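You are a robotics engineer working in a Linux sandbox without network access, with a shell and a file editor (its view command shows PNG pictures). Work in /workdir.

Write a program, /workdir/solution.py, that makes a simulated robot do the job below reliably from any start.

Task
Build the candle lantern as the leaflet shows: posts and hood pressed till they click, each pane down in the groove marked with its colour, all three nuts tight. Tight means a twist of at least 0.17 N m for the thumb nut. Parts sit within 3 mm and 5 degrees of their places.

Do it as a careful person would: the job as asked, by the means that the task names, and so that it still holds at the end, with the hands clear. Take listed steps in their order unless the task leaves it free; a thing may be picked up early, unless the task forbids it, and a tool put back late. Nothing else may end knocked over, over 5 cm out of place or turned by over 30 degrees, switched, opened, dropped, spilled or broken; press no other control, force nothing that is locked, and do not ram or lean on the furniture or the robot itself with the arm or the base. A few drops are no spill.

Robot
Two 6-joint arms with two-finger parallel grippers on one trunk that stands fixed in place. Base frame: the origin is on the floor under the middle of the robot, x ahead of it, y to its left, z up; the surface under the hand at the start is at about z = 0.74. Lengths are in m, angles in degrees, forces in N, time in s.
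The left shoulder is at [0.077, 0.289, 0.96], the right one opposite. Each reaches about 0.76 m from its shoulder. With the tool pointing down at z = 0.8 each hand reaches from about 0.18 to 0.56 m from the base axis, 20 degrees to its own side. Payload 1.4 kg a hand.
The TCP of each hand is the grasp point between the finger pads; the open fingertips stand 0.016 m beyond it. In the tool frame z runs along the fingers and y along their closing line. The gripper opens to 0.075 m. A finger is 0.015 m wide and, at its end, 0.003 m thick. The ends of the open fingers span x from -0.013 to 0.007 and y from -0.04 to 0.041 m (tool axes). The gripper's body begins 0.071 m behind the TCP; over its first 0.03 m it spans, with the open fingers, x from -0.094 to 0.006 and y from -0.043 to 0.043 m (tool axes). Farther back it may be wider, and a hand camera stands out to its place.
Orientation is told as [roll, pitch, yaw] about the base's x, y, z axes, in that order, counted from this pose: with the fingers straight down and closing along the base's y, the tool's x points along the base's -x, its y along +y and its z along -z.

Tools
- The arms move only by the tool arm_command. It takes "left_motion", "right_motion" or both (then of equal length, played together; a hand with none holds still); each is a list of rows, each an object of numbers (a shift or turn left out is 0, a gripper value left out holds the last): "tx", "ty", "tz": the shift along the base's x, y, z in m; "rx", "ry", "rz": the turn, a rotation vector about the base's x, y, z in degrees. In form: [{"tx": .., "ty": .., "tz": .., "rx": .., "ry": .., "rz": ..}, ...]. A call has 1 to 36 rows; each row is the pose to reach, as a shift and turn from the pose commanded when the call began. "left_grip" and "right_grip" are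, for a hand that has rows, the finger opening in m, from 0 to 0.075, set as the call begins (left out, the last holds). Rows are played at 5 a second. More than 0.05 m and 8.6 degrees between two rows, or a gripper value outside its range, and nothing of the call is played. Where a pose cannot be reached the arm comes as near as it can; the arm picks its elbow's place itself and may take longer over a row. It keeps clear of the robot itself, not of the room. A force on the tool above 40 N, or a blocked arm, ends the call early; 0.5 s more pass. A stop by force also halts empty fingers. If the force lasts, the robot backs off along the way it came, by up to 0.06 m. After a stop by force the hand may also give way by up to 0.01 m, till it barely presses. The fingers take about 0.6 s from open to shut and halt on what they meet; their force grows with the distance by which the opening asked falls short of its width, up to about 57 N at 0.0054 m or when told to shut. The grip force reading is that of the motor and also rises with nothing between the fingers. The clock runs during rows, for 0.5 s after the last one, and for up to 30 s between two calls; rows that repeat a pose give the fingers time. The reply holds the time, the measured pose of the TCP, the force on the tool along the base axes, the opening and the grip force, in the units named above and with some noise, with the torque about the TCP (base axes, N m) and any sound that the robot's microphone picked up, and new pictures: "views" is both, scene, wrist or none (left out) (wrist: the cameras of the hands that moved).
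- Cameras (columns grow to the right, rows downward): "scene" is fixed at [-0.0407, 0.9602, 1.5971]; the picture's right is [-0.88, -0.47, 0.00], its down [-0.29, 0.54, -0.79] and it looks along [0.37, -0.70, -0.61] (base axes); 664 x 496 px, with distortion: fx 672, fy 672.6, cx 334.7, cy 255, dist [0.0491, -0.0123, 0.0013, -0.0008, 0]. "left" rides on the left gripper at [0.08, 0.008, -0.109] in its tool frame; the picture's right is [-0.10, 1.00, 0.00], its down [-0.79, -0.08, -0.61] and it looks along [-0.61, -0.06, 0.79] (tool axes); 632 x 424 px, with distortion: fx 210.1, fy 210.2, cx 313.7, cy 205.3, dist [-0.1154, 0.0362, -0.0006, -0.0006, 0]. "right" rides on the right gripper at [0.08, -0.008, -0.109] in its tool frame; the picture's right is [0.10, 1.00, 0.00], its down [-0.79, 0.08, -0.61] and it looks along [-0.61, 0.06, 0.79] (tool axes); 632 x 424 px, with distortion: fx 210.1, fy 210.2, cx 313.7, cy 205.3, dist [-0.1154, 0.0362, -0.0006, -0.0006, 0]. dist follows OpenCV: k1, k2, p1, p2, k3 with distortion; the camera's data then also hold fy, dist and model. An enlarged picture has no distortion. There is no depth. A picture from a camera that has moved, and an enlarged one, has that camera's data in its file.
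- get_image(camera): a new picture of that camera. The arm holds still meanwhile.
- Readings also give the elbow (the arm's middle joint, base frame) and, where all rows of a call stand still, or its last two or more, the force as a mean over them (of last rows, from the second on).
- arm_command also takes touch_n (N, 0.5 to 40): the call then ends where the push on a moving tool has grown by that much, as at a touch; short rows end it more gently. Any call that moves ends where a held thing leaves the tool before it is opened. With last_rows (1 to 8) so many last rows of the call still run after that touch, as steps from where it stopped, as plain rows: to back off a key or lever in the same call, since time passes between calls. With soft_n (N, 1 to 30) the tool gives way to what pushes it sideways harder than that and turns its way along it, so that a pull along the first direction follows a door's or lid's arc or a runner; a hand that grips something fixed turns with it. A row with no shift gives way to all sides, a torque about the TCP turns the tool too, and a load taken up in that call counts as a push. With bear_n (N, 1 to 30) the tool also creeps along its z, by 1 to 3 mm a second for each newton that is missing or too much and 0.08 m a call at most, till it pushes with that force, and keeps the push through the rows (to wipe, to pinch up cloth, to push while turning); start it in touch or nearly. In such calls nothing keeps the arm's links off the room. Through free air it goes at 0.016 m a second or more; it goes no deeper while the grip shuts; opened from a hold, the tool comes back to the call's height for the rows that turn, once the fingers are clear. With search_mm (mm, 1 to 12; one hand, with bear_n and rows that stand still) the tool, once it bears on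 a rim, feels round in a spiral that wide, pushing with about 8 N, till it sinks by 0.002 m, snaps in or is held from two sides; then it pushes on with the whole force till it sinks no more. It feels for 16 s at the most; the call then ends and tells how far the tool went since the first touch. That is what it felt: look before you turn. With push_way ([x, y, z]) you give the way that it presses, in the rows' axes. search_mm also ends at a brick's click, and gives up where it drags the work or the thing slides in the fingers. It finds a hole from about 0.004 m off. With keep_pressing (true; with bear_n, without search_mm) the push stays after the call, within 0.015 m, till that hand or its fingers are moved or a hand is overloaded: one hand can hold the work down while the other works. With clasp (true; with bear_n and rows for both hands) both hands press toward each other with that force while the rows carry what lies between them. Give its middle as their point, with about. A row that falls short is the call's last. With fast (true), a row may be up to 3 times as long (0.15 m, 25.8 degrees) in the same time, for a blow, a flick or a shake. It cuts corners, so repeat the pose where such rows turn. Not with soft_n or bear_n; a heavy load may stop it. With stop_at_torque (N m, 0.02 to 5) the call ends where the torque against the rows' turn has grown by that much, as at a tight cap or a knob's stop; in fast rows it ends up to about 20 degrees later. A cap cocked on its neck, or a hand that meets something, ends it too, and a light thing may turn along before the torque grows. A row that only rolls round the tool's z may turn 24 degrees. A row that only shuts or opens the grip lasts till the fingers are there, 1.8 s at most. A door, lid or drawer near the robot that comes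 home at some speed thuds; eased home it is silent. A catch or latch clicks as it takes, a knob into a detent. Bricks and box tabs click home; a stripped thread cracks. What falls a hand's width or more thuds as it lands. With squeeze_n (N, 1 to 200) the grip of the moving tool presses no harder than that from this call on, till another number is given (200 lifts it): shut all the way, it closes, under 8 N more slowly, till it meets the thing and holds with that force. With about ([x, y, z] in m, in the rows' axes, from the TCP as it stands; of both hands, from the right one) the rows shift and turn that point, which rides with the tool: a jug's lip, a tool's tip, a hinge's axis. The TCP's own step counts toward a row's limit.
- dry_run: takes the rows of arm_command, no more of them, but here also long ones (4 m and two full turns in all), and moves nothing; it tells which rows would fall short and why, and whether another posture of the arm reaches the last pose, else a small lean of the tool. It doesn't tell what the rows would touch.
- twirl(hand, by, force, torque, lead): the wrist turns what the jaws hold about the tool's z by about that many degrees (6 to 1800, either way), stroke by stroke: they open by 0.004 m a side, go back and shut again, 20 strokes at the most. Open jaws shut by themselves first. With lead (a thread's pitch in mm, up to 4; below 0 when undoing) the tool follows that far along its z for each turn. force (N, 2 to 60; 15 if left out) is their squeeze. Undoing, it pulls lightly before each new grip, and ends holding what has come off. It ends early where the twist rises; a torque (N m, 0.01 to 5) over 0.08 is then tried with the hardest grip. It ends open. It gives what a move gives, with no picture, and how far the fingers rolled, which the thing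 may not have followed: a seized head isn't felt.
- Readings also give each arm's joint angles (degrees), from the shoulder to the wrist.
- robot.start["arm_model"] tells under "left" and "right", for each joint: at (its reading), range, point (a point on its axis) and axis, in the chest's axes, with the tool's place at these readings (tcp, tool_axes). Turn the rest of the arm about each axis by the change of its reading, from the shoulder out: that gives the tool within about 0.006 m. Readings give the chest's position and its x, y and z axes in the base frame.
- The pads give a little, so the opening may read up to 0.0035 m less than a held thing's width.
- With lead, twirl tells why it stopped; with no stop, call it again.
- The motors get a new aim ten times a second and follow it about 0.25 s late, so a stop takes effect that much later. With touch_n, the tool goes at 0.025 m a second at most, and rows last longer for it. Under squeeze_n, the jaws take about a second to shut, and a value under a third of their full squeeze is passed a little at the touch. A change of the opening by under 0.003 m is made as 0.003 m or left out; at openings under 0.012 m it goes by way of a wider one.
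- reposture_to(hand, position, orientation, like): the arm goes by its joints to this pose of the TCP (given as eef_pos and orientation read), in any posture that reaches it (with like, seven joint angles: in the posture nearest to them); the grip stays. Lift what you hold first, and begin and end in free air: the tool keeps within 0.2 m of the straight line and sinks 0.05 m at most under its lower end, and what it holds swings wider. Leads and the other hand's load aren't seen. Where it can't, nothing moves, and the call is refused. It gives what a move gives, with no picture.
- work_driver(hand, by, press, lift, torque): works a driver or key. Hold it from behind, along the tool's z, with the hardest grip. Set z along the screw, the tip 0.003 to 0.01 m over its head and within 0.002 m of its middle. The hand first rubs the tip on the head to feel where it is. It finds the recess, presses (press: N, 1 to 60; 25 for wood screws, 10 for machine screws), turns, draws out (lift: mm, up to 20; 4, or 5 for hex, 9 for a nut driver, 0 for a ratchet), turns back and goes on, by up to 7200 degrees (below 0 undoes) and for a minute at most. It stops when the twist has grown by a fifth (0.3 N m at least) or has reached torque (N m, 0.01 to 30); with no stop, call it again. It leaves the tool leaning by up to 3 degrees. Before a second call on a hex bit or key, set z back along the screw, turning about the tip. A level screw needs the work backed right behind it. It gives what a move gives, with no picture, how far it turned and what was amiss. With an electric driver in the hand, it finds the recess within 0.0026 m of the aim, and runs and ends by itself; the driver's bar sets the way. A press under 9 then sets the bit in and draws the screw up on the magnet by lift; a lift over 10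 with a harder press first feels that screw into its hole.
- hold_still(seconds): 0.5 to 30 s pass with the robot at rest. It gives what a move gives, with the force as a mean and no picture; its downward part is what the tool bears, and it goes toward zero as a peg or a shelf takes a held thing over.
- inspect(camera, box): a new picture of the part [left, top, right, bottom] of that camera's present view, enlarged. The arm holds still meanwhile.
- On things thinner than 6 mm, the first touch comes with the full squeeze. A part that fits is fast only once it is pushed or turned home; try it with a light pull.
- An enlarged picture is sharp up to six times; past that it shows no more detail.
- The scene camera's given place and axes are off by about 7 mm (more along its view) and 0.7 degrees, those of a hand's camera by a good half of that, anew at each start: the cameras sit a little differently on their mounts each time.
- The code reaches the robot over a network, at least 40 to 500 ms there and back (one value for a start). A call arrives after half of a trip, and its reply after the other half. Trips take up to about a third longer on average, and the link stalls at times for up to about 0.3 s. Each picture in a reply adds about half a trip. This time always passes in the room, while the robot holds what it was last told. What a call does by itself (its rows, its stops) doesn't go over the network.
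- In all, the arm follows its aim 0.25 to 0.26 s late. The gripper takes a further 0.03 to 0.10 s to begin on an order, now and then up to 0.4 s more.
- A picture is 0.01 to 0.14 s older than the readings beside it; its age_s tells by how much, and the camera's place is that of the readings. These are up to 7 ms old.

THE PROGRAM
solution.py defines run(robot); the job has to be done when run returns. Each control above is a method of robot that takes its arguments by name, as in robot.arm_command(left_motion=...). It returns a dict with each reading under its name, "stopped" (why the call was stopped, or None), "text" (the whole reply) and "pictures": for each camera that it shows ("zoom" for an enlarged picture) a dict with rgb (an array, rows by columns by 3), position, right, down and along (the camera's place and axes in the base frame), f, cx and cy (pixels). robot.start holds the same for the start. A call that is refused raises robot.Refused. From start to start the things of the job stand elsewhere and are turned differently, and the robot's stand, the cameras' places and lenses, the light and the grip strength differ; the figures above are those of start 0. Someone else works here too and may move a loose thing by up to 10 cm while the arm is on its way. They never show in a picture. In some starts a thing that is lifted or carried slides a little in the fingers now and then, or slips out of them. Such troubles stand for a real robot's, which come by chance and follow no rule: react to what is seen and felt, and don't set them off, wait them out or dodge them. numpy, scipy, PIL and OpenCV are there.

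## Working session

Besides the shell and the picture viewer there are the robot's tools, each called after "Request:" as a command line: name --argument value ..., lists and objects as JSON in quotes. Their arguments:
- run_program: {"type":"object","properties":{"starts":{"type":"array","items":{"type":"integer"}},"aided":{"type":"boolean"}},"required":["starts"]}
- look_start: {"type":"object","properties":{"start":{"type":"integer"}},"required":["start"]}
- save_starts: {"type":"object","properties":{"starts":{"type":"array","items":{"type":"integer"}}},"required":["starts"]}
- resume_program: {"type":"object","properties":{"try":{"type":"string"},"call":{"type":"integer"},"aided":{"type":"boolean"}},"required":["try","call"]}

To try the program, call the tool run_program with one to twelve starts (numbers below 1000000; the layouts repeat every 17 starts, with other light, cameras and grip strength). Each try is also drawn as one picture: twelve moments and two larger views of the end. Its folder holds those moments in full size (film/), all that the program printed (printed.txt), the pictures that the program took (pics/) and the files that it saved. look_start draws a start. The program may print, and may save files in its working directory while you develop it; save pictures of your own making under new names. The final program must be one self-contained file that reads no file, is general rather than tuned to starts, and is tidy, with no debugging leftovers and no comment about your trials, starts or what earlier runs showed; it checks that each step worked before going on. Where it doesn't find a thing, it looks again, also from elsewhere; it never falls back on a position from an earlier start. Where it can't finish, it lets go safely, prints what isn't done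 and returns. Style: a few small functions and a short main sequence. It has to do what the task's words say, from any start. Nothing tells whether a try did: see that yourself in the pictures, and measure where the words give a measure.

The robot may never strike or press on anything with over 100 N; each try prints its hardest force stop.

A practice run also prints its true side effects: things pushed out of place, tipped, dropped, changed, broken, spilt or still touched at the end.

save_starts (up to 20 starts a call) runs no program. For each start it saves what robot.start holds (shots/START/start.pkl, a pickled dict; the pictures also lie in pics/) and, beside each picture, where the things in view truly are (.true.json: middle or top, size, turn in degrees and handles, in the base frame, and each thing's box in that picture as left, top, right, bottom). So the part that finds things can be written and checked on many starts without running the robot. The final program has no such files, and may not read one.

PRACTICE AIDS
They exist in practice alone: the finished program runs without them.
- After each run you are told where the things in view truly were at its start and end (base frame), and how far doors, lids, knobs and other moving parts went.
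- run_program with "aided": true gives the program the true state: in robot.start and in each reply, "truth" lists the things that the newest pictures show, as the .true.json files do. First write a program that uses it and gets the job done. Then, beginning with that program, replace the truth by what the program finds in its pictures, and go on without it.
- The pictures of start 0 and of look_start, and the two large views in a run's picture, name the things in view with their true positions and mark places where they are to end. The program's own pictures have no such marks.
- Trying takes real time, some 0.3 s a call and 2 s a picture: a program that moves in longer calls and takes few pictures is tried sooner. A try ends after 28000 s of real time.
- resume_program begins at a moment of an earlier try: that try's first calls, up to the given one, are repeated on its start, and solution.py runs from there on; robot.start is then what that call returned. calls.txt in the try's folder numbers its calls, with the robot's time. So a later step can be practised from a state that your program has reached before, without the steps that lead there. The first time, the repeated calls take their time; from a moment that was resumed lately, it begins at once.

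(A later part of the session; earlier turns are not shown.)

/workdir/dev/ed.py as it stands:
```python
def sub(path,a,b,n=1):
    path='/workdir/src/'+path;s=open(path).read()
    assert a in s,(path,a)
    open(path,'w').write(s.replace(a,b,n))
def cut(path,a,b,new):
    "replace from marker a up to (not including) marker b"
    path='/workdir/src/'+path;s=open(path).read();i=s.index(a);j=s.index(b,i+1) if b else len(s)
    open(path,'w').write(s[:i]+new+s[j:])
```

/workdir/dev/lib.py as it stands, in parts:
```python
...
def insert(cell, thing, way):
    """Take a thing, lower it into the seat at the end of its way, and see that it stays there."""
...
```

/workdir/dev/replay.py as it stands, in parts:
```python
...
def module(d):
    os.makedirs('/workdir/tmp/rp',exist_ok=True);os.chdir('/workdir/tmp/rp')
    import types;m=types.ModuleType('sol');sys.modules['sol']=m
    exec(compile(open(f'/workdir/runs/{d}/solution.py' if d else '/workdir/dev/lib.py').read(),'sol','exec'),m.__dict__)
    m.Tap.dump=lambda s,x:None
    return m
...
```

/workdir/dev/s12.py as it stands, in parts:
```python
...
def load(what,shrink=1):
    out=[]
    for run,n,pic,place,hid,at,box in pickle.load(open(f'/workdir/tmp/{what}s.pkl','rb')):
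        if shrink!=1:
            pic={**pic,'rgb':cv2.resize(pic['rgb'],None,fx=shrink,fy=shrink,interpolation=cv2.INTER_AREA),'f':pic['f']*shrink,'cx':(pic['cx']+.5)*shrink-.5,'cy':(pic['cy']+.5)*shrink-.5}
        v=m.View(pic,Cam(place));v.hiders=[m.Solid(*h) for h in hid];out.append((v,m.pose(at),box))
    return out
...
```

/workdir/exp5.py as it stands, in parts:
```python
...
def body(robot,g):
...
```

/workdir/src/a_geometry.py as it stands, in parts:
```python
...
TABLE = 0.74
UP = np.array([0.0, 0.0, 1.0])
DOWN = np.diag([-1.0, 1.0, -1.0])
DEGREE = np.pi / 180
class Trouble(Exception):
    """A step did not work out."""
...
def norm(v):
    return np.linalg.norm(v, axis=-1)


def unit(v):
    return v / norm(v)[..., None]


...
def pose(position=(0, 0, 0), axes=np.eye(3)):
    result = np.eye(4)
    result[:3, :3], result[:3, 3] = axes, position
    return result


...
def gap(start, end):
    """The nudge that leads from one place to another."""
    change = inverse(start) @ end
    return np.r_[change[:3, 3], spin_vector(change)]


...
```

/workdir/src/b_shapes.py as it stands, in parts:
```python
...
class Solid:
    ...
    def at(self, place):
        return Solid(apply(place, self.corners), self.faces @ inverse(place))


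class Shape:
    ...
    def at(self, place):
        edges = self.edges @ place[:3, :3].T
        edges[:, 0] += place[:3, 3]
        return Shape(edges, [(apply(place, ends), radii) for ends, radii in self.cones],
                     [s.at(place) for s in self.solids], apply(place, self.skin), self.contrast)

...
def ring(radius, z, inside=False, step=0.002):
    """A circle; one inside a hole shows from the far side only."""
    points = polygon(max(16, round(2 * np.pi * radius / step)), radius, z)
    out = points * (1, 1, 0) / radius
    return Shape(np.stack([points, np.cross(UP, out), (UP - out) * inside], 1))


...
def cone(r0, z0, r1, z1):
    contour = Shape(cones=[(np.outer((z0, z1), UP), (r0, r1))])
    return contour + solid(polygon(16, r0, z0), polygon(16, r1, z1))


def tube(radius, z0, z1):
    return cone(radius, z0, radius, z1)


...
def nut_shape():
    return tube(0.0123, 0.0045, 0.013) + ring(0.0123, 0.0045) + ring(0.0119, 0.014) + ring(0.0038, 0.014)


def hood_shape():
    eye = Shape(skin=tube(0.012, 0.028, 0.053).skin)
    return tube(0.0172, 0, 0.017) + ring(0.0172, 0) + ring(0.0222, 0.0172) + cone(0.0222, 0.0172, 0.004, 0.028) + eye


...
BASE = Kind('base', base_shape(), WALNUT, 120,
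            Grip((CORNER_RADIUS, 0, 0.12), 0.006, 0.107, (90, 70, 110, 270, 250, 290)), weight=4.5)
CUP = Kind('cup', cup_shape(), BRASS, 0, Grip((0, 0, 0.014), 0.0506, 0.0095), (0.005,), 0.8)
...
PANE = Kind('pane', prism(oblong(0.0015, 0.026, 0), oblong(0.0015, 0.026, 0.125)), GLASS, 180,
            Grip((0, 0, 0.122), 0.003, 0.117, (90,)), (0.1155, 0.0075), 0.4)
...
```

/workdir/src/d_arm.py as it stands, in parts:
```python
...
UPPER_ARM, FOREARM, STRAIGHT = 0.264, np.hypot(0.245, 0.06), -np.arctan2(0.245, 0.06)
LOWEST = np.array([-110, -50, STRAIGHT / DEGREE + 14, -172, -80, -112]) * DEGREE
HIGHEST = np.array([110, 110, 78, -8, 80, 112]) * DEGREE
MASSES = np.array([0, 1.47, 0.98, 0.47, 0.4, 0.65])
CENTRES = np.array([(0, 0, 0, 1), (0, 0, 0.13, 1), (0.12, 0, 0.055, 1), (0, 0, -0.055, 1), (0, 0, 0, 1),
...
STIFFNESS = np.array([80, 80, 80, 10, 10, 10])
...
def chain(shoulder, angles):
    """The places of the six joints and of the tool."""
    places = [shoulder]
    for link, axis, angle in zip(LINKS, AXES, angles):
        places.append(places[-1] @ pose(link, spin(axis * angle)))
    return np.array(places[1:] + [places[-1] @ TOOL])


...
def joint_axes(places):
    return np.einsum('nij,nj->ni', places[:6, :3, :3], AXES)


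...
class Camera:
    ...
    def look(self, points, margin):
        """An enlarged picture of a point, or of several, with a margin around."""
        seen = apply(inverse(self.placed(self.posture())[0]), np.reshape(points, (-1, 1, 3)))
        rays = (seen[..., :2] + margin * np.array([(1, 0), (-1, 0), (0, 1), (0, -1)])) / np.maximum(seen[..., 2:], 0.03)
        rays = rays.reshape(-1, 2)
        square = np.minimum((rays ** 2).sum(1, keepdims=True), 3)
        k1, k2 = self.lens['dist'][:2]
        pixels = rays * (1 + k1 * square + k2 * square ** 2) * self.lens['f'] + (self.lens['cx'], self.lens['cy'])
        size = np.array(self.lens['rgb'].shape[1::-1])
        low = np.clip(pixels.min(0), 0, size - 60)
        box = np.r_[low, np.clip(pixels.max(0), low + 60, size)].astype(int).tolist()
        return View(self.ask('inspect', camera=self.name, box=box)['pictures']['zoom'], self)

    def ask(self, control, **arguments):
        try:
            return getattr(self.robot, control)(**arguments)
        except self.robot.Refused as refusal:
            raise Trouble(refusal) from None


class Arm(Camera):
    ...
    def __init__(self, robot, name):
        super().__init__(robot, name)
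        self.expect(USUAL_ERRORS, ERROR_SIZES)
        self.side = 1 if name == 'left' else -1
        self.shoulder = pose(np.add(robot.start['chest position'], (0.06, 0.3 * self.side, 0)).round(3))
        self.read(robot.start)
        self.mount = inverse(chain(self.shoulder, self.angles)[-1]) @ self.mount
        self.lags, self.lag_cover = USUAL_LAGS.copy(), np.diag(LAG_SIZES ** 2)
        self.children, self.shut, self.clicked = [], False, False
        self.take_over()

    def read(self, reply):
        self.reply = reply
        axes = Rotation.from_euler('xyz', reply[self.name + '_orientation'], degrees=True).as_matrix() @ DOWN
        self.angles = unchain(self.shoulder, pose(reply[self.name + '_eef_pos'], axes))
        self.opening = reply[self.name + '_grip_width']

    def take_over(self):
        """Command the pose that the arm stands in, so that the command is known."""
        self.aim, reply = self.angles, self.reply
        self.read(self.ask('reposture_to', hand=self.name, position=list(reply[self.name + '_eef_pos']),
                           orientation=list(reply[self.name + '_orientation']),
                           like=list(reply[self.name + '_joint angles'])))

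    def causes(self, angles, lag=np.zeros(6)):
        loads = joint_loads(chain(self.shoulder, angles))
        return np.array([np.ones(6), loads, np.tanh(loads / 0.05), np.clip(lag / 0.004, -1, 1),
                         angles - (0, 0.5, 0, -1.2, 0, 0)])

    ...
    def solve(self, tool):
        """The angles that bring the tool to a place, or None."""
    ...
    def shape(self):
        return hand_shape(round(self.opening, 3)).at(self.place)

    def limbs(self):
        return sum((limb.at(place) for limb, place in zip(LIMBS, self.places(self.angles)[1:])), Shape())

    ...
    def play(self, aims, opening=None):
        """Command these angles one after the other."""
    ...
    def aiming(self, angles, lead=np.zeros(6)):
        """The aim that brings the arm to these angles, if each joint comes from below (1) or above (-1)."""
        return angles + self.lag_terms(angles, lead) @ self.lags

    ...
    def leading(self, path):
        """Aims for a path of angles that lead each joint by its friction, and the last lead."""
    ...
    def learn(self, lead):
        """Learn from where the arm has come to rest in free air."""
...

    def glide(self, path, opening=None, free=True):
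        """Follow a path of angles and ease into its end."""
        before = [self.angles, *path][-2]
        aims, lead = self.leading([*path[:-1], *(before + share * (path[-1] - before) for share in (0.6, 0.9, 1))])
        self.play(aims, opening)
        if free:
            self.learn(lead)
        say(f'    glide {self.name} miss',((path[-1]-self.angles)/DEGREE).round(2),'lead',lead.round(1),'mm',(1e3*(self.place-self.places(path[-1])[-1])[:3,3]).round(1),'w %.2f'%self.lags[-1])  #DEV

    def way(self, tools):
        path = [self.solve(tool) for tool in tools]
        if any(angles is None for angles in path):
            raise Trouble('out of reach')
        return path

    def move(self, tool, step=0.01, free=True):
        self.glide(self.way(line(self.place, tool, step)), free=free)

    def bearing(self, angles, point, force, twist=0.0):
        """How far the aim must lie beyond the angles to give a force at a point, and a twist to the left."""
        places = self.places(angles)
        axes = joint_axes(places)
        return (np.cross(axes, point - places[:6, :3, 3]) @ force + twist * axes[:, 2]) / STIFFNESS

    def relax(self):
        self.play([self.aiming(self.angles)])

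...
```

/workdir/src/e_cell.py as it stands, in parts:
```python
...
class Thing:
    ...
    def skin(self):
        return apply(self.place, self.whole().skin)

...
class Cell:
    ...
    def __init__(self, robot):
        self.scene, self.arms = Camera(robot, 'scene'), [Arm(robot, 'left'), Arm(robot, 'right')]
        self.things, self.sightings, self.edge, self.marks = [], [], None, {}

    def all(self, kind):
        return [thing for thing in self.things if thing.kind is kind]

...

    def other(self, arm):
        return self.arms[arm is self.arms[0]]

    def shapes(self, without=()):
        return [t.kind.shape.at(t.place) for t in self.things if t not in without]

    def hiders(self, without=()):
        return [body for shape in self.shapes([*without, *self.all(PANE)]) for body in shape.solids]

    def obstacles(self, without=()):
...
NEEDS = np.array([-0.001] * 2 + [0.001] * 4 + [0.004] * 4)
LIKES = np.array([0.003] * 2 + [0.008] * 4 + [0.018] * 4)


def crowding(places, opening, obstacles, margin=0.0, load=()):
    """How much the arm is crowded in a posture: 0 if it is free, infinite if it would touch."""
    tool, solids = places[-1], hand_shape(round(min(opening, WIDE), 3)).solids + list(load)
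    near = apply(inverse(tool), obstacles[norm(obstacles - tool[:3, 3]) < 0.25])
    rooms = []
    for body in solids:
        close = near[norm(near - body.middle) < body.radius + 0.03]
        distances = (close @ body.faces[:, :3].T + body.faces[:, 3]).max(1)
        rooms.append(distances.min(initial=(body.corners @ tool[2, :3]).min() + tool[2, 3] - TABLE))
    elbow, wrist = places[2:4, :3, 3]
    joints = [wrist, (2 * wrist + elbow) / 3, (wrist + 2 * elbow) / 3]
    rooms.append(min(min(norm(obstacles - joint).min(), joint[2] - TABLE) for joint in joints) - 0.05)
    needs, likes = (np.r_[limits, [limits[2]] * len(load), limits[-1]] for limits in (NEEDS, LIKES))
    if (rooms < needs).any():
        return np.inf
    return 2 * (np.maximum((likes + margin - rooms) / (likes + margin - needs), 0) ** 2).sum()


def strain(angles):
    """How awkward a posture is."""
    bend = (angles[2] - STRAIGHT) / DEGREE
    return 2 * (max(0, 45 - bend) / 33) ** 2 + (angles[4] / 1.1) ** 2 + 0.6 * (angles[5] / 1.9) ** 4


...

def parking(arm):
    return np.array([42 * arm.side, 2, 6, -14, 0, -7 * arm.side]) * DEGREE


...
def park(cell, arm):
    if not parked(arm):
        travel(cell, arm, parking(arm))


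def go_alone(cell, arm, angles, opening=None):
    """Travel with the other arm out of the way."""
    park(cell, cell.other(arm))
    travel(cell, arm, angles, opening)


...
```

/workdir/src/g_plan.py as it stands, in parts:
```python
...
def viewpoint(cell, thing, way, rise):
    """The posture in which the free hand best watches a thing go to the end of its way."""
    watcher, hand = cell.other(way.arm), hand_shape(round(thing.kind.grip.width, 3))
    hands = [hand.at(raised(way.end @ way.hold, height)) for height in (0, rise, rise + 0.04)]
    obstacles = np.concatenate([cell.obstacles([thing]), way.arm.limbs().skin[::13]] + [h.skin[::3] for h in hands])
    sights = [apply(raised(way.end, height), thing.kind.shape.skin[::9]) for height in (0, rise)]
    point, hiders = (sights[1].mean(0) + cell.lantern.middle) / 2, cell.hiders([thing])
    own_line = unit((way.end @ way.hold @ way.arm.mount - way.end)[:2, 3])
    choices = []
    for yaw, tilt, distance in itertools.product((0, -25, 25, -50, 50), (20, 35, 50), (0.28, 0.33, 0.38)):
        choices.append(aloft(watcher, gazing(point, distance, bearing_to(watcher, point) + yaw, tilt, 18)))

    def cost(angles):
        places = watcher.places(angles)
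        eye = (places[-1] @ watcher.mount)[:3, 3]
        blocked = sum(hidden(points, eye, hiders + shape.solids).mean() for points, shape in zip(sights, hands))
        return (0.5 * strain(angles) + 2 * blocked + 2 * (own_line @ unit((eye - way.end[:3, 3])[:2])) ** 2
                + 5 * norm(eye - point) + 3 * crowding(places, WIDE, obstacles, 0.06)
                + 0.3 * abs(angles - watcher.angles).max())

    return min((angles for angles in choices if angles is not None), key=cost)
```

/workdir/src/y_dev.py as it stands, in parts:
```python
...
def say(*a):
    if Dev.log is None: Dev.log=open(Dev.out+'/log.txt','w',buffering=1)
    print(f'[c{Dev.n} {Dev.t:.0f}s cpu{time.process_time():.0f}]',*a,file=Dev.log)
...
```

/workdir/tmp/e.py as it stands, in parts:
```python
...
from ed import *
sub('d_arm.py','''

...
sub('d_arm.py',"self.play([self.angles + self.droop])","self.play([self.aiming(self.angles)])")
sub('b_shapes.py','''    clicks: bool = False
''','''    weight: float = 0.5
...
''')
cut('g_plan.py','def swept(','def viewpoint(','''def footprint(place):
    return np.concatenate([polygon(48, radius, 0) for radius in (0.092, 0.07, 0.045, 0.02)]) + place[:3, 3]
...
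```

```bash
cd /workdir && python3 - <<'E'
import pickle
s=pickle.load(open('shots/0/start.pkl','rb'))
print([(j['at'],j['range']) for j in s['arm_model']['left']['joints']] if 'joints' in s['arm_model']['left'] else s['arm_model']['left'])
print(s['left_joint angles'])
E
for r in 6 11; do grep -E "turn [0-9]|TIGHT|STROKE" runs/019_start$r/log.txt | cut -c1-130 | awk '{printf "%s ",$0; print ""}' | sed -E 's/\[c[0-9]+ [0-9]+s cpu[0-9]+\] +//' | awk '/turn/{gsub(/[\[\],]/," ");printf "%s:%s ",$2,$5;next}{print "\n"$0}'; done; grep -h "MISHAP" runs/019_*/log.txt | cut -c1-220 | sed -E 's/array//' | head -70
```

```text
{'at': [32.75, 18.39, 0.0, 87.19, 73.97, 89.62, 32.57], 'range': [[-148.0, 173.0], [-88.0, 118.0], [0.0, 0.0], [2.0, 175.0], [-88.0, 88.0], [2.0, 178.0], [-118.0, 118.0]], 'point': [[0.06, 0.3, -0.0409], [0.0768, 0.2892, 0.0], [0.0768, 0.2892, 0.0], [0.1468, 0.2441, 0.2505], [0.3589, 0.1077, 0.2425], [0.3926, 0.086, 0.1688], [0.3595, 0.1071, 0.1332]], 'axis': [[0.0, 0.0, -1.0], [0.541, 0.841, 0.0], [0.0, 0.0, 0.0], [0.541, 0.841, 0.0], [0.541, 0.841, 0.0], [0.841, -0.541, 0.0079], [-0.003, 0.0099, 0.9999]], 'slides': [False, False, False, False, False, False, False], 'tcp': [0.3159, 0.1059, 0.0021], 'tool_axes': [[-1.0, 0.0032, -0.003], [0.0032, 0.9999, -0.0099], [0.003, -0.0099, -0.9999]]}
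[32.8, 18.4, 0.0, 87.2, 74.0, 89.6, 32.6]

STROKE right 10 28 
28:0.08 28:0.03 28:0.04 28:0.03 28:0.05 28:0.05 28:0.05 28:0.08 23:0.08 1:0.08 1:0.05 1:0.05 23:0.05 1:0.01 1:0.07 1:0.08 23:0.08 1:0.12 1:0.16 1:0.21 1:0.22 1:0.21 1:0.27 1:0.33 
TIGHT after 2256 height -0.2 

STROKE left 10 24 
25:0.03 25:0.04 25:0.05 25:0.04 25:0.07 25:0.07 25:0.02 25:0.05 25:0.03 20:0.06 1:0.06 1:0.04 1:0.11 20:0.03 1:0.05 1:0.07 1:0.06 20:0.09 1:0.13 1:0.18 1:0.11 1:0.19 1:0.19 1:0.24 1:0.17 1:0.23 1:0.24 1:0.29 20:0.11 1:0.33 1:0.38 1:0.44 
TIGHT after 2336 height 0.2 

STROKE left 10 29 
29:0.03 29:0.06 29:0.05 29:0.05 29:0.06 29:0.02 29:0.03 29:0.05 24:0.04 1:0.04 1:0.05 1:0.07 24:0.11 1:0.11 1:0.12 1:0.1 24:0.1 1:0.12 1:0.17 1:0.14 1:0.14 1:0.18 1:0.18 1:0.17 1:0.21 1:0.25 1:0.26 24:0.06 1:0.22 1:0.28 1:0.3 1:0.33 
TIGHT after 2528 height -0.3 

STROKE right 10 28 
28:0.05 28:0.04 28:0.05 28:0.07 28:0.06 28:0.04 28:0.09 28:0.01 23:-0.02 1:0.06 1:0.02 1:0.09 23:0.05 1:0.09 1:0.04 1:0.06 23:0.07 1:0.27 1:0.33 1:0.33 
TIGHT after 2256 height -0.3 

STROKE left 10 29 
29:0.07 29:0.03 29:0.05 29:0.0 29:0.03 29:0.05 29:0.02 29:0.03 24:0.04 1:0.04 1:0.04 1:0.07 24:0.04 1:0.13 1:0.12 1:0.13 1:0.11 1:0.16 1:0.18 1:0.15 1:0.21 1:0.22 1:0.23 24:0.1 1:0.21 1:0.23 1:0.28 1:0.27 1:0.31 
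TIGHT after 2344 height -0.2 

STROKE left 10 28 
28:0.05 28:0.02 28:0.05 28:0.02 28:0.05 28:0.07 28:0.09 28:0.02 23:0.03 1:0.06 1:0.07 1:0.02 23:0.08 1:0.04 1:0.05 1:0.04 23:0.09 1:0.1 1:0.18 1:0.13 1:0.17 1:0.25 1:0.27 1:0.26 1:0.32 1:0.33 
TIGHT after 2256 height -0.2 
[c58 125s cpu25] MISHAP None Trouble('the arm falls short') ['persist', 'survey', 'calibrate_arm', 'travel'] [('left', 0.0749), ('right', 0.0749)]
[c903 1707s cpu183] MISHAP ('nut', None, ([ 0.458, -0.241,  0.74 ])) Trouble('the nut is not where it was') ['persist', 'install', 'bring', 'insert', 'take', 'grasp'] [('left', 0.0374), ('right', 0.045)]
[c976 1799s cpu198] MISHAP ('nut', 'right', ([0.458, 0.089, 0.888])) Trouble('the nut does not go in') ['persist', 'install', 'bring', 'insert', 'enter'] [('left', 0.0749), ('right', 0.0237)]
[c983 1814s cpu201] MISHAP ('nut', 'right', ([ 0.237, -0.47 ,  0.982])) Trouble('no free way') ['persist', 'install', 'bring', 'insert', 'travel'] [('left', 0.0749), ('right', 0.0237)]
[c988 1821s cpu204] MISHAP ('nut', 'right', ([ 0.236, -0.47 ,  0.982])) Trouble('no free way') ['persist', 'install', 'bring', 'insert', 'travel'] [('left', 0.0749), ('right', 0.0237)]
[c993 1829s cpu207] MISHAP ('nut', 'right', ([ 0.236, -0.47 ,  0.981])) Trouble('no free way') ['persist', 'install', 'bring', 'insert', 'travel'] [('left', 0.0749), ('right', 0.0237)]
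[c414 849s cpu96] MISHAP ('frame', 'left', ([0.601, 0.276, 0.854])) Trouble('stopped in row 5 (left hand): the held thing left the tool; the commanded pose is now the measured one') ['persist', 'install', 'bring', '
[c544 1072s cpu120] MISHAP ('pane', 'left', ([0.402, 0.208, 0.778])) Trouble('out of reach') ['persist', 'install', 'bring', 'insert', 'way'] [('left', 0.0019), ('right', 0.0147)]
[c906 1826s cpu183] MISHAP ('nut', None, ([ 0.459, -0.18 ,  0.74 ])) Trouble('the nut is not where it was') ['persist', 'install', 'bring', 'insert', 'take', 'grasp'] [('left', 0.075), ('right', 0.0454)]
[c963 1918s cpu195] MISHAP ('nut', 'right', ([0.455, 0.083, 0.888])) Trouble('the nut does not go in') ['persist', 'install', 'bring', 'insert', 'enter'] [('left', 0.075), ('right', 0.0235)]
[c970 1934s cpu199] MISHAP ('nut', 'right', ([ 0.253, -0.474,  0.984])) Trouble('no free way') ['persist', 'install', 'bring', 'insert', 'travel'] [('left', 0.075), ('right', 0.0235)]
[c975 1943s cpu202] MISHAP ('nut', 'right', ([ 0.254, -0.474,  0.982])) Trouble('no free way') ['persist', 'install', 'bring', 'insert', 'travel'] [('left', 0.075), ('right', 0.0235)]
[c980 1953s cpu206] MISHAP ('nut', 'right', ([ 0.253, -0.473,  0.983])) Trouble('no free way') ['persist', 'install', 'bring', 'insert', 'travel'] [('left', 0.075), ('right', 0.0235)]
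[c1026 2034s cpu213] MISHAP ('nut', None, ([0.33 , 0.073, 0.887])) Trouble('the nut is not where it should be') ['persist', 'install', 'bring', 'insert', 'measure'] [('left', 0.075), ('right', 0.0374)]
[c1121 2180s cpu234] MISHAP ('nut', 'right', ([0.328, 0.077, 0.901])) Trouble('the nut does not go in') ['persist', 'install', 'bring', 'insert', 'enter'] [('left', 0.075), ('right', 0.0235)]
[c1128 2197s cpu237] MISHAP ('nut', 'right', ([ 0.258, -0.478,  0.981])) Trouble('no free way') ['persist', 'install', 'bring', 'insert', 'travel'] [('left', 0.075), ('right', 0.0235)]
[c1133 2206s cpu241] MISHAP ('nut', 'right', ([ 0.257, -0.478,  0.981])) Trouble('no free way') ['persist', 'install', 'bring', 'insert', 'travel'] [('left', 0.075), ('right', 0.0235)]
[c1138 2215s cpu244] MISHAP ('nut', 'right', ([ 0.257, -0.478,  0.981])) Trouble('no free way') ['persist', 'install', 'bring', 'insert', 'travel'] [('left', 0.075), ('right', 0.0235)]
[c140 286s cpu51] MISHAP ('base', 'left', ([0.434, 0.022, 0.796])) Trouble('stopped in row 8 (left hand): the held thing left the tool; the commanded pose is now the measured one') ['persist', 'carry_base', 'set_dow
[c245 403s cpu71] MISHAP ('cup', 'right', ([0.396, 0.043, 0.755])) Trouble('the cup does not go in') ['persist', 'install', 'bring', 'insert', 'enter'] [('left', 0.0751), ('right', 0.0492)]
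[c254 422s cpu75] MISHAP ('cup', 'right', ([ 0.251, -0.482,  0.979])) Trouble('no free way') ['persist', 'install', 'bring', 'insert', 'travel'] [('left', 0.0751), ('right', 0.0492)]
[c259 429s cpu77] MISHAP ('cup', 'right', ([ 0.251, -0.482,  0.979])) Trouble('no free way') ['persist', 'install', 'bring', 'insert', 'travel'] [('left', 0.0751), ('right', 0.0492)]
[c266 438s cpu80] MISHAP ('cup', 'right', ([ 0.25 , -0.482,  0.979])) Trouble('no free way') ['persist', 'install', 'bring', 'insert', 'travel'] [('left', 0.0751), ('right', 0.0492)]
[c271 445s cpu82] MISHAP ('cup', 'right', ([ 0.25 , -0.482,  0.979])) Trouble('no free way') ['persist', 'install', 'bring', 'insert', 'travel'] [('left', 0.0751), ('right', 0.0492)]
[c1001 1592s cpu202] MISHAP ('nut', None, ([0.584, 0.213, 0.74 ])) Trouble('the nut is not where it was') ['persist', 'install', 'bring', 'insert', 'take', 'grasp'] [('left', 0.0448), ('right', 0.0747)]
[c193 433s cpu56] MISHAP ('candle', None, ([0.635, 0.511, 0.74 ])) Trouble('the candle is not where it was') ['persist', 'install', 'bring', 'insert', 'take', 'grasp'] [('left', 0.0595), ('right', 0.0621)]
[c434 872s cpu93] MISHAP ('post', 'right', ([0.416, 0.147, 0.748])) Trouble('stopped in row 7 (right hand): the arm was blocked; the commanded pose is now the measured one') ['persist', 'install', 'bring', 'insert',
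[c465 959s cpu120] MISHAP ('post', 'right', ([ 0.545, -0.114,  0.896])) Trouble('the base is lost') ['persist', 'recover', 'find_again'] [('left', 0.0749), ('right', 0.0115)]
[c495 1054s cpu144] MISHAP ('post', 'right', ([ 0.578, -0.1  ,  0.936])) Trouble('the base is lost') ['persist', 'recover', 'find_again'] [('left', 0.0749), ('right', 0.0115)]
[c498 1069s cpu144] MISHAP ('post', 'right', ([ 0.579, -0.1  ,  1.   ])) Trouble('the post has slipped') ['persist', 'recover', 'see_held'] [('left', 0.0749), ('right', 0.0115)]
[c501 1073s cpu144] MISHAP ('post', 'right', ([ 0.555, -0.11 ,  1.051])) Trouble('the post has slipped') ['persist', 'recover', 'see_held'] [('left', 0.0749), ('right', 0.0115)]
[c525 1124s cpu147] MISHAP ('frame', 'left', ([0.428, 0.075, 0.898])) Trouble('the lantern is not where it was') ['persist', 'install', 'bring', 'insert', 'measure'] [('left', 0.0246), ('right', 0.0746)]
[c556 1211s cpu175] MISHAP ('frame', 'left', ([0.275, 0.415, 0.981])) Trouble('the base is lost') ['persist', 'recover', 'find_again'] [('left', 0.0246), ('right', 0.0746)]
[c585 1304s cpu202] MISHAP ('frame', 'left', ([0.271, 0.417, 0.981])) Trouble('the base is lost') ['persist', 'recover', 'find_again'] [('left', 0.0246), ('right', 0.0746)]
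[c614 1395s cpu228] MISHAP ('frame', 'left', ([0.273, 0.416, 0.981])) Trouble('the base is lost') ['persist', 'recover', 'find_again'] [('left', 0.0246), ('right', 0.0746)]
[c643 1485s cpu253] MISHAP ('frame', 'left', ([0.273, 0.416, 0.981])) Trouble('the base is lost') ['persist', 'recover', 'find_again'] [('left', 0.0246), ('right', 0.0746)]
[c666 1551s cpu256] MISHAP ('pane', 'left', ([0.388, 0.124, 0.874])) Trouble('the lantern is not where it was') ['persist', 'install', 'bring', 'pass_over', 'insert', 'measure'] [('left', 0.0019), ('right', 0.0746)]
[c697 1647s cpu281] MISHAP ('pane', 'left', ([0.233, 0.477, 0.873])) Trouble('the base is lost') ['persist', 'recover', 'find_again'] [('left', 0.0019), ('right', 0.0746)]
[c726 1742s cpu305] MISHAP ('pane', 'left', ([0.252, 0.484, 0.873])) Trouble('the base is lost') ['persist', 'recover', 'find_again'] [('left', 0.0019), ('right', 0.0746)]
[c755 1843s cpu329] MISHAP ('pane', 'left', ([0.253, 0.485, 0.868])) Trouble('the base is lost') ['persist', 'recover', 'find_again'] [('left', 0.0019), ('right', 0.0746)]
[c784 1941s cpu354] MISHAP ('pane', 'left', ([0.255, 0.485, 0.865])) Trouble('the base is lost') ['persist', 'recover', 'find_again'] [('left', 0.0019), ('right', 0.0746)]
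[c448 792s cpu93] MISHAP ('frame', 'left', ([0.438, 0.053, 0.891])) Trouble('the lantern is not where it was') ['persist', 'install', 'bring', 'insert', 'measure'] [('left', 0.0246), ('right', 0.0749)]
[c479 868s cpu116] MISHAP ('frame', 'left', ([0.23 , 0.546, 0.989])) Trouble('the base is lost') ['persist', 'recover', 'find_again'] [('left', 0.0246), ('right', 0.0749)]
[c508 948s cpu138] MISHAP ('frame', 'left', ([0.229, 0.545, 0.99 ])) Trouble('the base is lost') ['persist', 'recover', 'find_again'] [('left', 0.0246), ('right', 0.0749)]
[c537 1028s cpu160] MISHAP ('frame', 'left', ([0.231, 0.543, 0.987])) Trouble('the base is lost') ['persist', 'recover', 'find_again'] [('left', 0.0246), ('right', 0.0749)]
[c566 1108s cpu183] MISHAP ('frame', 'left', ([0.229, 0.544, 0.988])) Trouble('the base is lost') ['persist', 'recover', 'find_again'] [('left', 0.0246), ('right', 0.0749)]
[c952 1741s cpu184] MISHAP ('nut', None, ([0.708, 0.012, 0.739])) Trouble('out of reach') ['persist', 'install', 'bring', 'move_aside', 'take', 'grasp', 'way'] [('left', 0.045), ('right', 0.0374)]
[c960 1760s cpu188] MISHAP ('nut', None, ([0.708, 0.012, 0.739])) Trouble('out of reach') ['persist', 'install', 'bring', 'move_aside', 'take', 'grasp', 'way'] [('left', 0.045), ('right', 0.0374)]
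[c970 1784s cpu192] MISHAP ('nut', None, ([0.708, 0.013, 0.739])) Trouble('out of reach') ['persist', 'install', 'bring', 'move_aside', 'take', 'grasp', 'way'] [('left', 0.045), ('right', 0.0374)]
[c978 1803s cpu196] MISHAP ('nut', None, ([0.709, 0.012, 0.739])) Trouble('out of reach') ['persist', 'install', 'bring', 'move_aside', 'take', 'grasp', 'way'] [('left', 0.045), ('right', 0.0374)]
[c986 1822s cpu200] MISHAP ('nut', None, ([0.708, 0.013, 0.739])) Trouble('out of reach') ['persist', 'install', 'bring', 'move_aside', 'take', 'grasp', 'way'] [('left', 0.045), ('right', 0.0374)]
[c1014 1874s cpu205] MISHAP ('nut', None, ([0.365, 0.073, 0.886])) Trouble('the nut is not where it should be') ['persist', 'install', 'bring', 'insert', 'measure'] [('left', 0.075), ('right', 0.0367)]
[c1028 1906s cpu210] MISHAP ('nut', None, ([0.36 , 0.068, 0.877])) Trouble('the nut is not where it was') ['persist', 'install', 'bring', 'insert', 'take', 'grasp'] [('left', 0.045), ('right', 0.0367)]
[c1040 1929s cpu213] MISHAP ('nut', None, ([0.36 , 0.068, 0.877])) Trouble('the nut is not where it was') ['persist', 'install', 'bring', 'insert', 'take', 'grasp'] [('left', 0.045), ('right', 0.0367)]
[c1052 1952s cpu217] MISHAP ('nut', None, ([0.36 , 0.069, 0.875])) Trouble('the nut is not where it was') ['persist', 'install', 'bring', 'insert', 'take', 'grasp'] [('left', 0.045), ('right', 0.0367)]
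[c1064 1975s cpu221] MISHAP ('nut', None, ([0.36 , 0.068, 0.877])) Trouble('the nut is not where it was') ['persist', 'install', 'bring', 'insert', 'take', 'grasp'] [('left', 0.045), ('right', 0.0367)]
[c675 1141s cpu144] MISHAP ('nut', None, ([ 0.4 , -0.16,  0.74])) Trouble('the nut is not where it was') ['persist', 'install', 'bring', 'insert', 'take', 'grasp'] [('left', 0.075), ('right', 0.0439)]
[c107 241s cpu52] MISHAP None Trouble('not found: candle') ['persist', 'survey', 'find_loose'] [('left', 0.0751), ('right', 0.0751)]
[c212 481s cpu99] MISHAP None Trouble('not found: candle') ['persist', 'survey', 'find_loose'] [('left', 0.0751), ('right', 0.0751)]
[c317 719s cpu144] MISHAP None Trouble('not found: candle') ['persist', 'survey', 'find_loose'] [('left', 0.0751), ('right', 0.0751)]
[c422 956s cpu187] MISHAP None Trouble('not found: candle') ['persist', 'survey', 'find_loose'] [('left', 0.0751), ('right', 0.0751)]
[c527 1192s cpu229] MISHAP None Trouble('not found: candle') ['persist', 'survey', 'find_loose'] [('left', 0.0751), ('right', 0.0751)]
[c136 283s cpu48] MISHAP ('base', 'right', ([0.615, 0.037, 0.741])) Trouble('stopped in row 9 (right hand): the arm was blocked; the commanded pose is now the measured one') ['persist', 'carry_base', 'take', 'move',
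[c142 290s cpu49] MISHAP ('base', 'right', ([0.388, 0.041, 0.741])) Trouble('stopped in row 13 (right hand): the arm was blocked; the commanded pose is now the measured one') ['persist', 'carry_base', 'set_down', 't
[c150 298s cpu50] MISHAP ('base', 'right', ([0.399, 0.053, 0.738])) Trouble('stopped in row 5 (right hand): the arm was blocked; the commanded pose is now the measured one') ['persist', 'carry_base', 'set_down', 'mo
[c158 306s cpu51] MISHAP ('base', 'right', ([0.401, 0.051, 0.739])) Trouble('stopped in row 5 (right hand): the arm was blocked; the commanded pose is now the measured one') ['persist', 'carry_base', 'set_down', 'mo
[c185 351s cpu55] MISHAP ('cup', 'right', ([ 0.39 , -0.398,  0.771])) Trouble('stopped in row 6 (right hand): the held thing left the tool; the commanded pose is now the measured one') ['persist', 'install', 'bring'
[c231 432s cpu63] MISHAP ('candle', None, ([0.672, 0.536, 0.74 ])) Trouble('the fingers missed the candle') ['persist', 'install', 'bring', 'move_aside', 'take', 'grasp'] [('left', 0.0), ('right', 0.0621)]
[c239 451s cpu66] MISHAP ('candle', None, ([0.663, 0.521, 0.74 ])) Trouble('the arm falls short') ['persist', 'install', 'bring', 'move_aside', 'take', 'grasp', 'go_alone', 'travel'] [('left', 0.0597), ('right', 0.0
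[c243 455s cpu66] MISHAP ('candle', None, ([0.663, 0.521, 0.74 ])) Trouble('the arm falls short') ['persist', 'recover', 'find_again', 'searching_views', 'view_from_above', 'go_alone', 'travel'] [('left', 0.0597), (
```

```bash
cd /workdir && cat > tmp/e1.py <<'E'
import sys;sys.path.insert(0,'/workdir/dev')
from ed import *
# shapes
sub('b_shapes.py',"tube(0.0123, 0.0045, 0.013) + ring(0.0123, 0.0045) + ring(0.0119, 0.014) + ring(0.0038, 0.014)","tube(0.012, 0.0045, 0.013) + ring(0.012, 0.0045) + ring(0.0116, 0.014) + ring(0.0037, 0.014)")
sub('b_shapes.py',"tube(0.0172, 0, 0.017) + ring(0.0172, 0) + ring(0.0222, 0.0172) + cone(0.0222, 0.0172, 0.004, 0.028) + eye","tube(0.017, 0, 0.0168) + ring(0.017, 0) + ring(0.022, 0.017) + cone(0.022, 0.017, 0.004, 0.028) + eye")
sub('b_shapes.py',"weight=4.5","weight=7")
# arm
sub('d_arm.py',"""LOWEST = np.array([-110, -50, STRAIGHT / DEGREE + 14, -172, -80, -112]) * DEGREE
HIGHEST = np.array([110, 110, 78, -8, 80, 112]) * DEGREE
""","""LOWEST = np.array([-114, -54, STRAIGHT / DEGREE + 8, -175, -84, -115]) * DEGREE
HIGHEST = np.array([114, 114, 82, -5, 84, 115]) * DEGREE
""")
sub('d_arm.py',"""        low = np.clip(pixels.min(0), 0, size - 60)
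        box = np.r_[low, np.clip(pixels.max(0), low + 60, size)].astype(int).tolist()
""","""        low = np.clip(np.minimum(pixels.min(0), pixels.mean(0) - 60), 0, size - 120)
        box = np.r_[low, np.clip(pixels.max(0), low + 120, size)].astype(int).tolist()
""")
sub('d_arm.py',"""        self.children, self.shut, self.clicked = [], False, False
        self.take_over()
""","""        self.children, self.shut, self.clicked, self.partner = [], False, False, None
        self.take_over(robot.start)
""")
cut('d_arm.py',"    def take_over(self):","    def causes",'''    def take_over(self, reply):
        """Command the arm to stay where it stands, so that the command is known."""
        self.read(reply)
        self.aim, aim = self.angles, self.aiming(self.angles)
        tool = chain(self.shoulder, aim)[-1]
        orientation = Rotation.from_matrix(tool[:3, :3] @ DOWN).as_euler('xyz', degrees=True)
        with contextlib.suppress(Trouble):
            self.read(self.ask('reposture_to', hand=self.name, position=tool[:3, 3].tolist(),
                               orientation=orientation.tolist(), like=list(reply[self.name + '_joint angles'])))
            self.aim = self.angles if self.reply['stopped'] else aim
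        say('    take over', self.name, ((self.aim - self.angles) / DEGREE).round(1), self.reply.get('stopped'))  #DEV

''')
sub('d_arm.py',"""            self.take_over()
        if reply['stopped']:""","""            self.take_over(reply)
            self.partner.take_over(self.reply)
        if reply['stopped']:""")
cut('d_arm.py',"    def glide(self","    def way(self",'''    def glide(self, path, opening=None, free=True):
        """Follow a path of angles and ease into its end."""
        before = [self.angles, *path][-2]
        aims, lead = self.leading([*path[:-1], *(before + share * (path[-1] - before) for share in (0.6, 0.9, 1))])
        self.play(aims, opening)
        if free:
            self.learn(lead)
        say(f'    glide {self.name} miss',((path[-1]-self.angles)/DEGREE).round(2),'lead',lead.round(1),'mm',(1e3*(self.place-self.places(path[-1])[-1])[:3,3]).round(1),'w %.2f'%self.lags[-1])  #DEV

    def bear_along(self, path, force):
        """Follow a path of angles while bearing down with a force."""
        aims = [aim + self.bearing(angles, self.places(angles)[-1, :3, 3], -force * UP)
                for aim, angles in zip(self.leading(path)[0], path)]
        self.play(aims + aims[-1:] * 2)

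''')
cut('d_arm.py',"    def bearing(self","    def relax",'''    def reach(self, tool, tolerance, local=np.eye(4)):
        """Move through free air till the readings have the tool, or a place that it carries, where it belongs."""
        for _ in range(3):
            self.move(tool, 0.008)
            if norm(((self.place - tool) @ local)[:3, 3] * (1, 1, 0.6)) < tolerance:
                break

    def bearing(self, angles, point, force):
        """How far the aim must lie beyond the angles to give a force at a point."""
        places = self.places(angles)
        return np.cross(joint_axes(places), point - places[:6, :3, 3]) @ force / STIFFNESS

    def push(self, point, forces):
        """Push with these forces at a point, one after the other."""
        rest = self.aiming(self.angles)
        self.play([rest + self.bearing(self.angles, point, force) for force in forces])

''')
# cell
sub('e_cell.py',"""        self.things, self.sightings, self.edge, self.marks = [], [], None, {}
""","""        self.arms[0].partner, self.arms[1].partner = self.arms[::-1]
        self.things, self.sightings, self.edge, self.marks = [], [], None, {}
""")
cut('e_cell.py',"    def other(self, arm):","    def shapes","")
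sub('e_cell.py',"""    def hiders(self, without=()):
        return [body for shape in self.shapes([*without, *self.all(PANE)]) for body in shape.solids]
""","""    def hiders(self, without=(), panes=False):
        shapes = self.shapes(without if panes else [*without, *self.all(PANE)])
        return [body for shape in shapes for body in shape.solids]
""")
sub('e_cell.py',"body.radius + 0.03]","body.radius + 0.02 + margin]")
sub('e_cell.py',"norm(obstacles - tool[:3, 3]) < 0.25]","norm(obstacles - tool[:3, 3]) < 0.25 + margin]")
cut('e_cell.py',"def strain(angles):","def parking",'''def overreach(angles):
    """How far the joints come into the reserve that is kept for corrections."""
    return max(0, (LOWEST + RESERVE - angles).max(), (angles - HIGHEST + RESERVE.min()).max())


def strain(angles):
    """How awkward a posture is."""
    bend, beyond = (angles[2] - STRAIGHT) / DEGREE, overreach(angles)
    return (2 * (max(0, 45 - bend) / 33) ** 2 + (angles[4] / 1.1) ** 2 + 0.6 * (angles[5] / 1.9) ** 4
            + 2 * AWKWARD * (beyond > 0) + 100 * beyond)


def ascent(arm, angles):
    """Postures from this one upward, drawn in where the arm must."""
    tool, path = arm.places(angles)[-1], [angles]
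    inward = unit((arm.shoulder - tool)[:3, 3] * (1, 1, 0))
    while tool[2, 3] < TABLE + 0.4:
        for step in (UP, unit(2 * UP + inward), unit(UP + inward), unit(UP + 2 * inward), inward):
            higher = arm.solve(pose(0.016 * step) @ tool)
            if higher is not None and (len(path) < 4 or overreach(higher) <= overreach(path[-1])):
                break
        else:
            break
        tool = pose(0.016 * step) @ tool
        path.append(higher)
    return path


def joint_line(arm, start, end):
    change = gap(arm.places(start)[-1], arm.places(end)[-1])
    count = max(norm(change[:3]) / 0.03, norm(change[3:]) / (7 * DEGREE), (abs(end - start) / PACE).max())
    return np.linspace(start, end, int(count) + 2)


def route(cell, arm, angles, opening=None):
    """A path up, across and down to a posture, as high as it takes to clear everything."""
    obstacles = np.r_[cell.obstacles(arm.children), arm.partner.shape().skin[::3], arm.partner.limbs().skin[::13]]
    load = [body.at(thing.local) for thing in arm.children for body in thing.kind.shape.solids]
    width, routes = max(arm.opening, opening or 0), []
    up, down = ascent(arm, arm.angles), ascent(arm, angles)
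    heights = [np.array([arm.places(a)[-1, 2, 3] for a in path[:-1]]) for path in (up, down)]

    def tightness(posture, margin):
        return min(crowding(arm.places(posture), width, obstacles, margin, load), 100)

    upright_cost = functools.lru_cache(None)(lambda k, n: tightness((up, down)[k][n], 0))
    for height in np.arange(TABLE, TABLE + 0.43, 0.032):
        rise, fall = (int((h < height).sum()) for h in heights)
        across = joint_line(arm, up[rise], down[fall])
        margin = min(0.008 + 0.005 * len(across), 0.038)
        tight = sum(tightness(posture, margin) for posture in np.linspace(across[0], across[-1], 2 * len(across)))
        passed = sum(upright_cost(k, n) for k, count in enumerate((rise, fall)) for n in range(2, count))
        routes.append((tight + passed + 0.03 * (rise + fall), [*up[:rise + 1], *across, *down[fall::-1]]))
        if tight < 0.2:
            break
    cost, path = min(routes, key=lambda option: option[0])
    say(f'travel {arm.name} cost {cost:.2f} rows {len(path)} of {len(routes)}')  #DEV
    if cost >= 100:
        raise Trouble('no free way')
    return [np.mean(path[k:k + 3], 0) for k in range(len(path))]


def travel(cell, arm, angles, opening=None):
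    arm.glide(route(cell, arm, angles, opening), opening)
    if abs(arm.angles - angles).max() > 0.1:
        arm.take_over(arm.reply)
        raise Trouble('the arm falls short')


''')
sub('e_cell.py',"LIKES = np.array([0.003] * 2 + [0.008] * 4 + [0.018] * 4)\n","""LIKES = np.array([0.003] * 2 + [0.008] * 4 + [0.018] * 4)
RESERVE = np.array([4, 4, 12, 3, 4, 3]) * DEGREE
PACE = np.array([0.08] * 3 + [0.15] * 3)
AWKWARD = 10
""")
sub('e_cell.py',"park(cell, cell.other(arm))","park(cell, arm.partner)")
sub('g_plan.py',"cell.other(way.arm)","way.arm.partner")
E
python3 tmp/e1.py && grep -n "cell.other\|twist=" src/*.py
```

```text
src/h_skills.py:107:    views = [cell.look(camera, points, 0.006) for camera in (arm, cell.other(arm)) if not parked(camera)]
src/h_skills.py:169:    travel(cell, cell.other(arm), viewpoint(cell, thing, way, rise), WIDE)
src/z_nut.py:25:    travel(cell, cell.other(arm), viewpoint(cell, nut, way, rise), WIDE)
src/z_nut.py:32:    park(cell,cell.other(arm))
```

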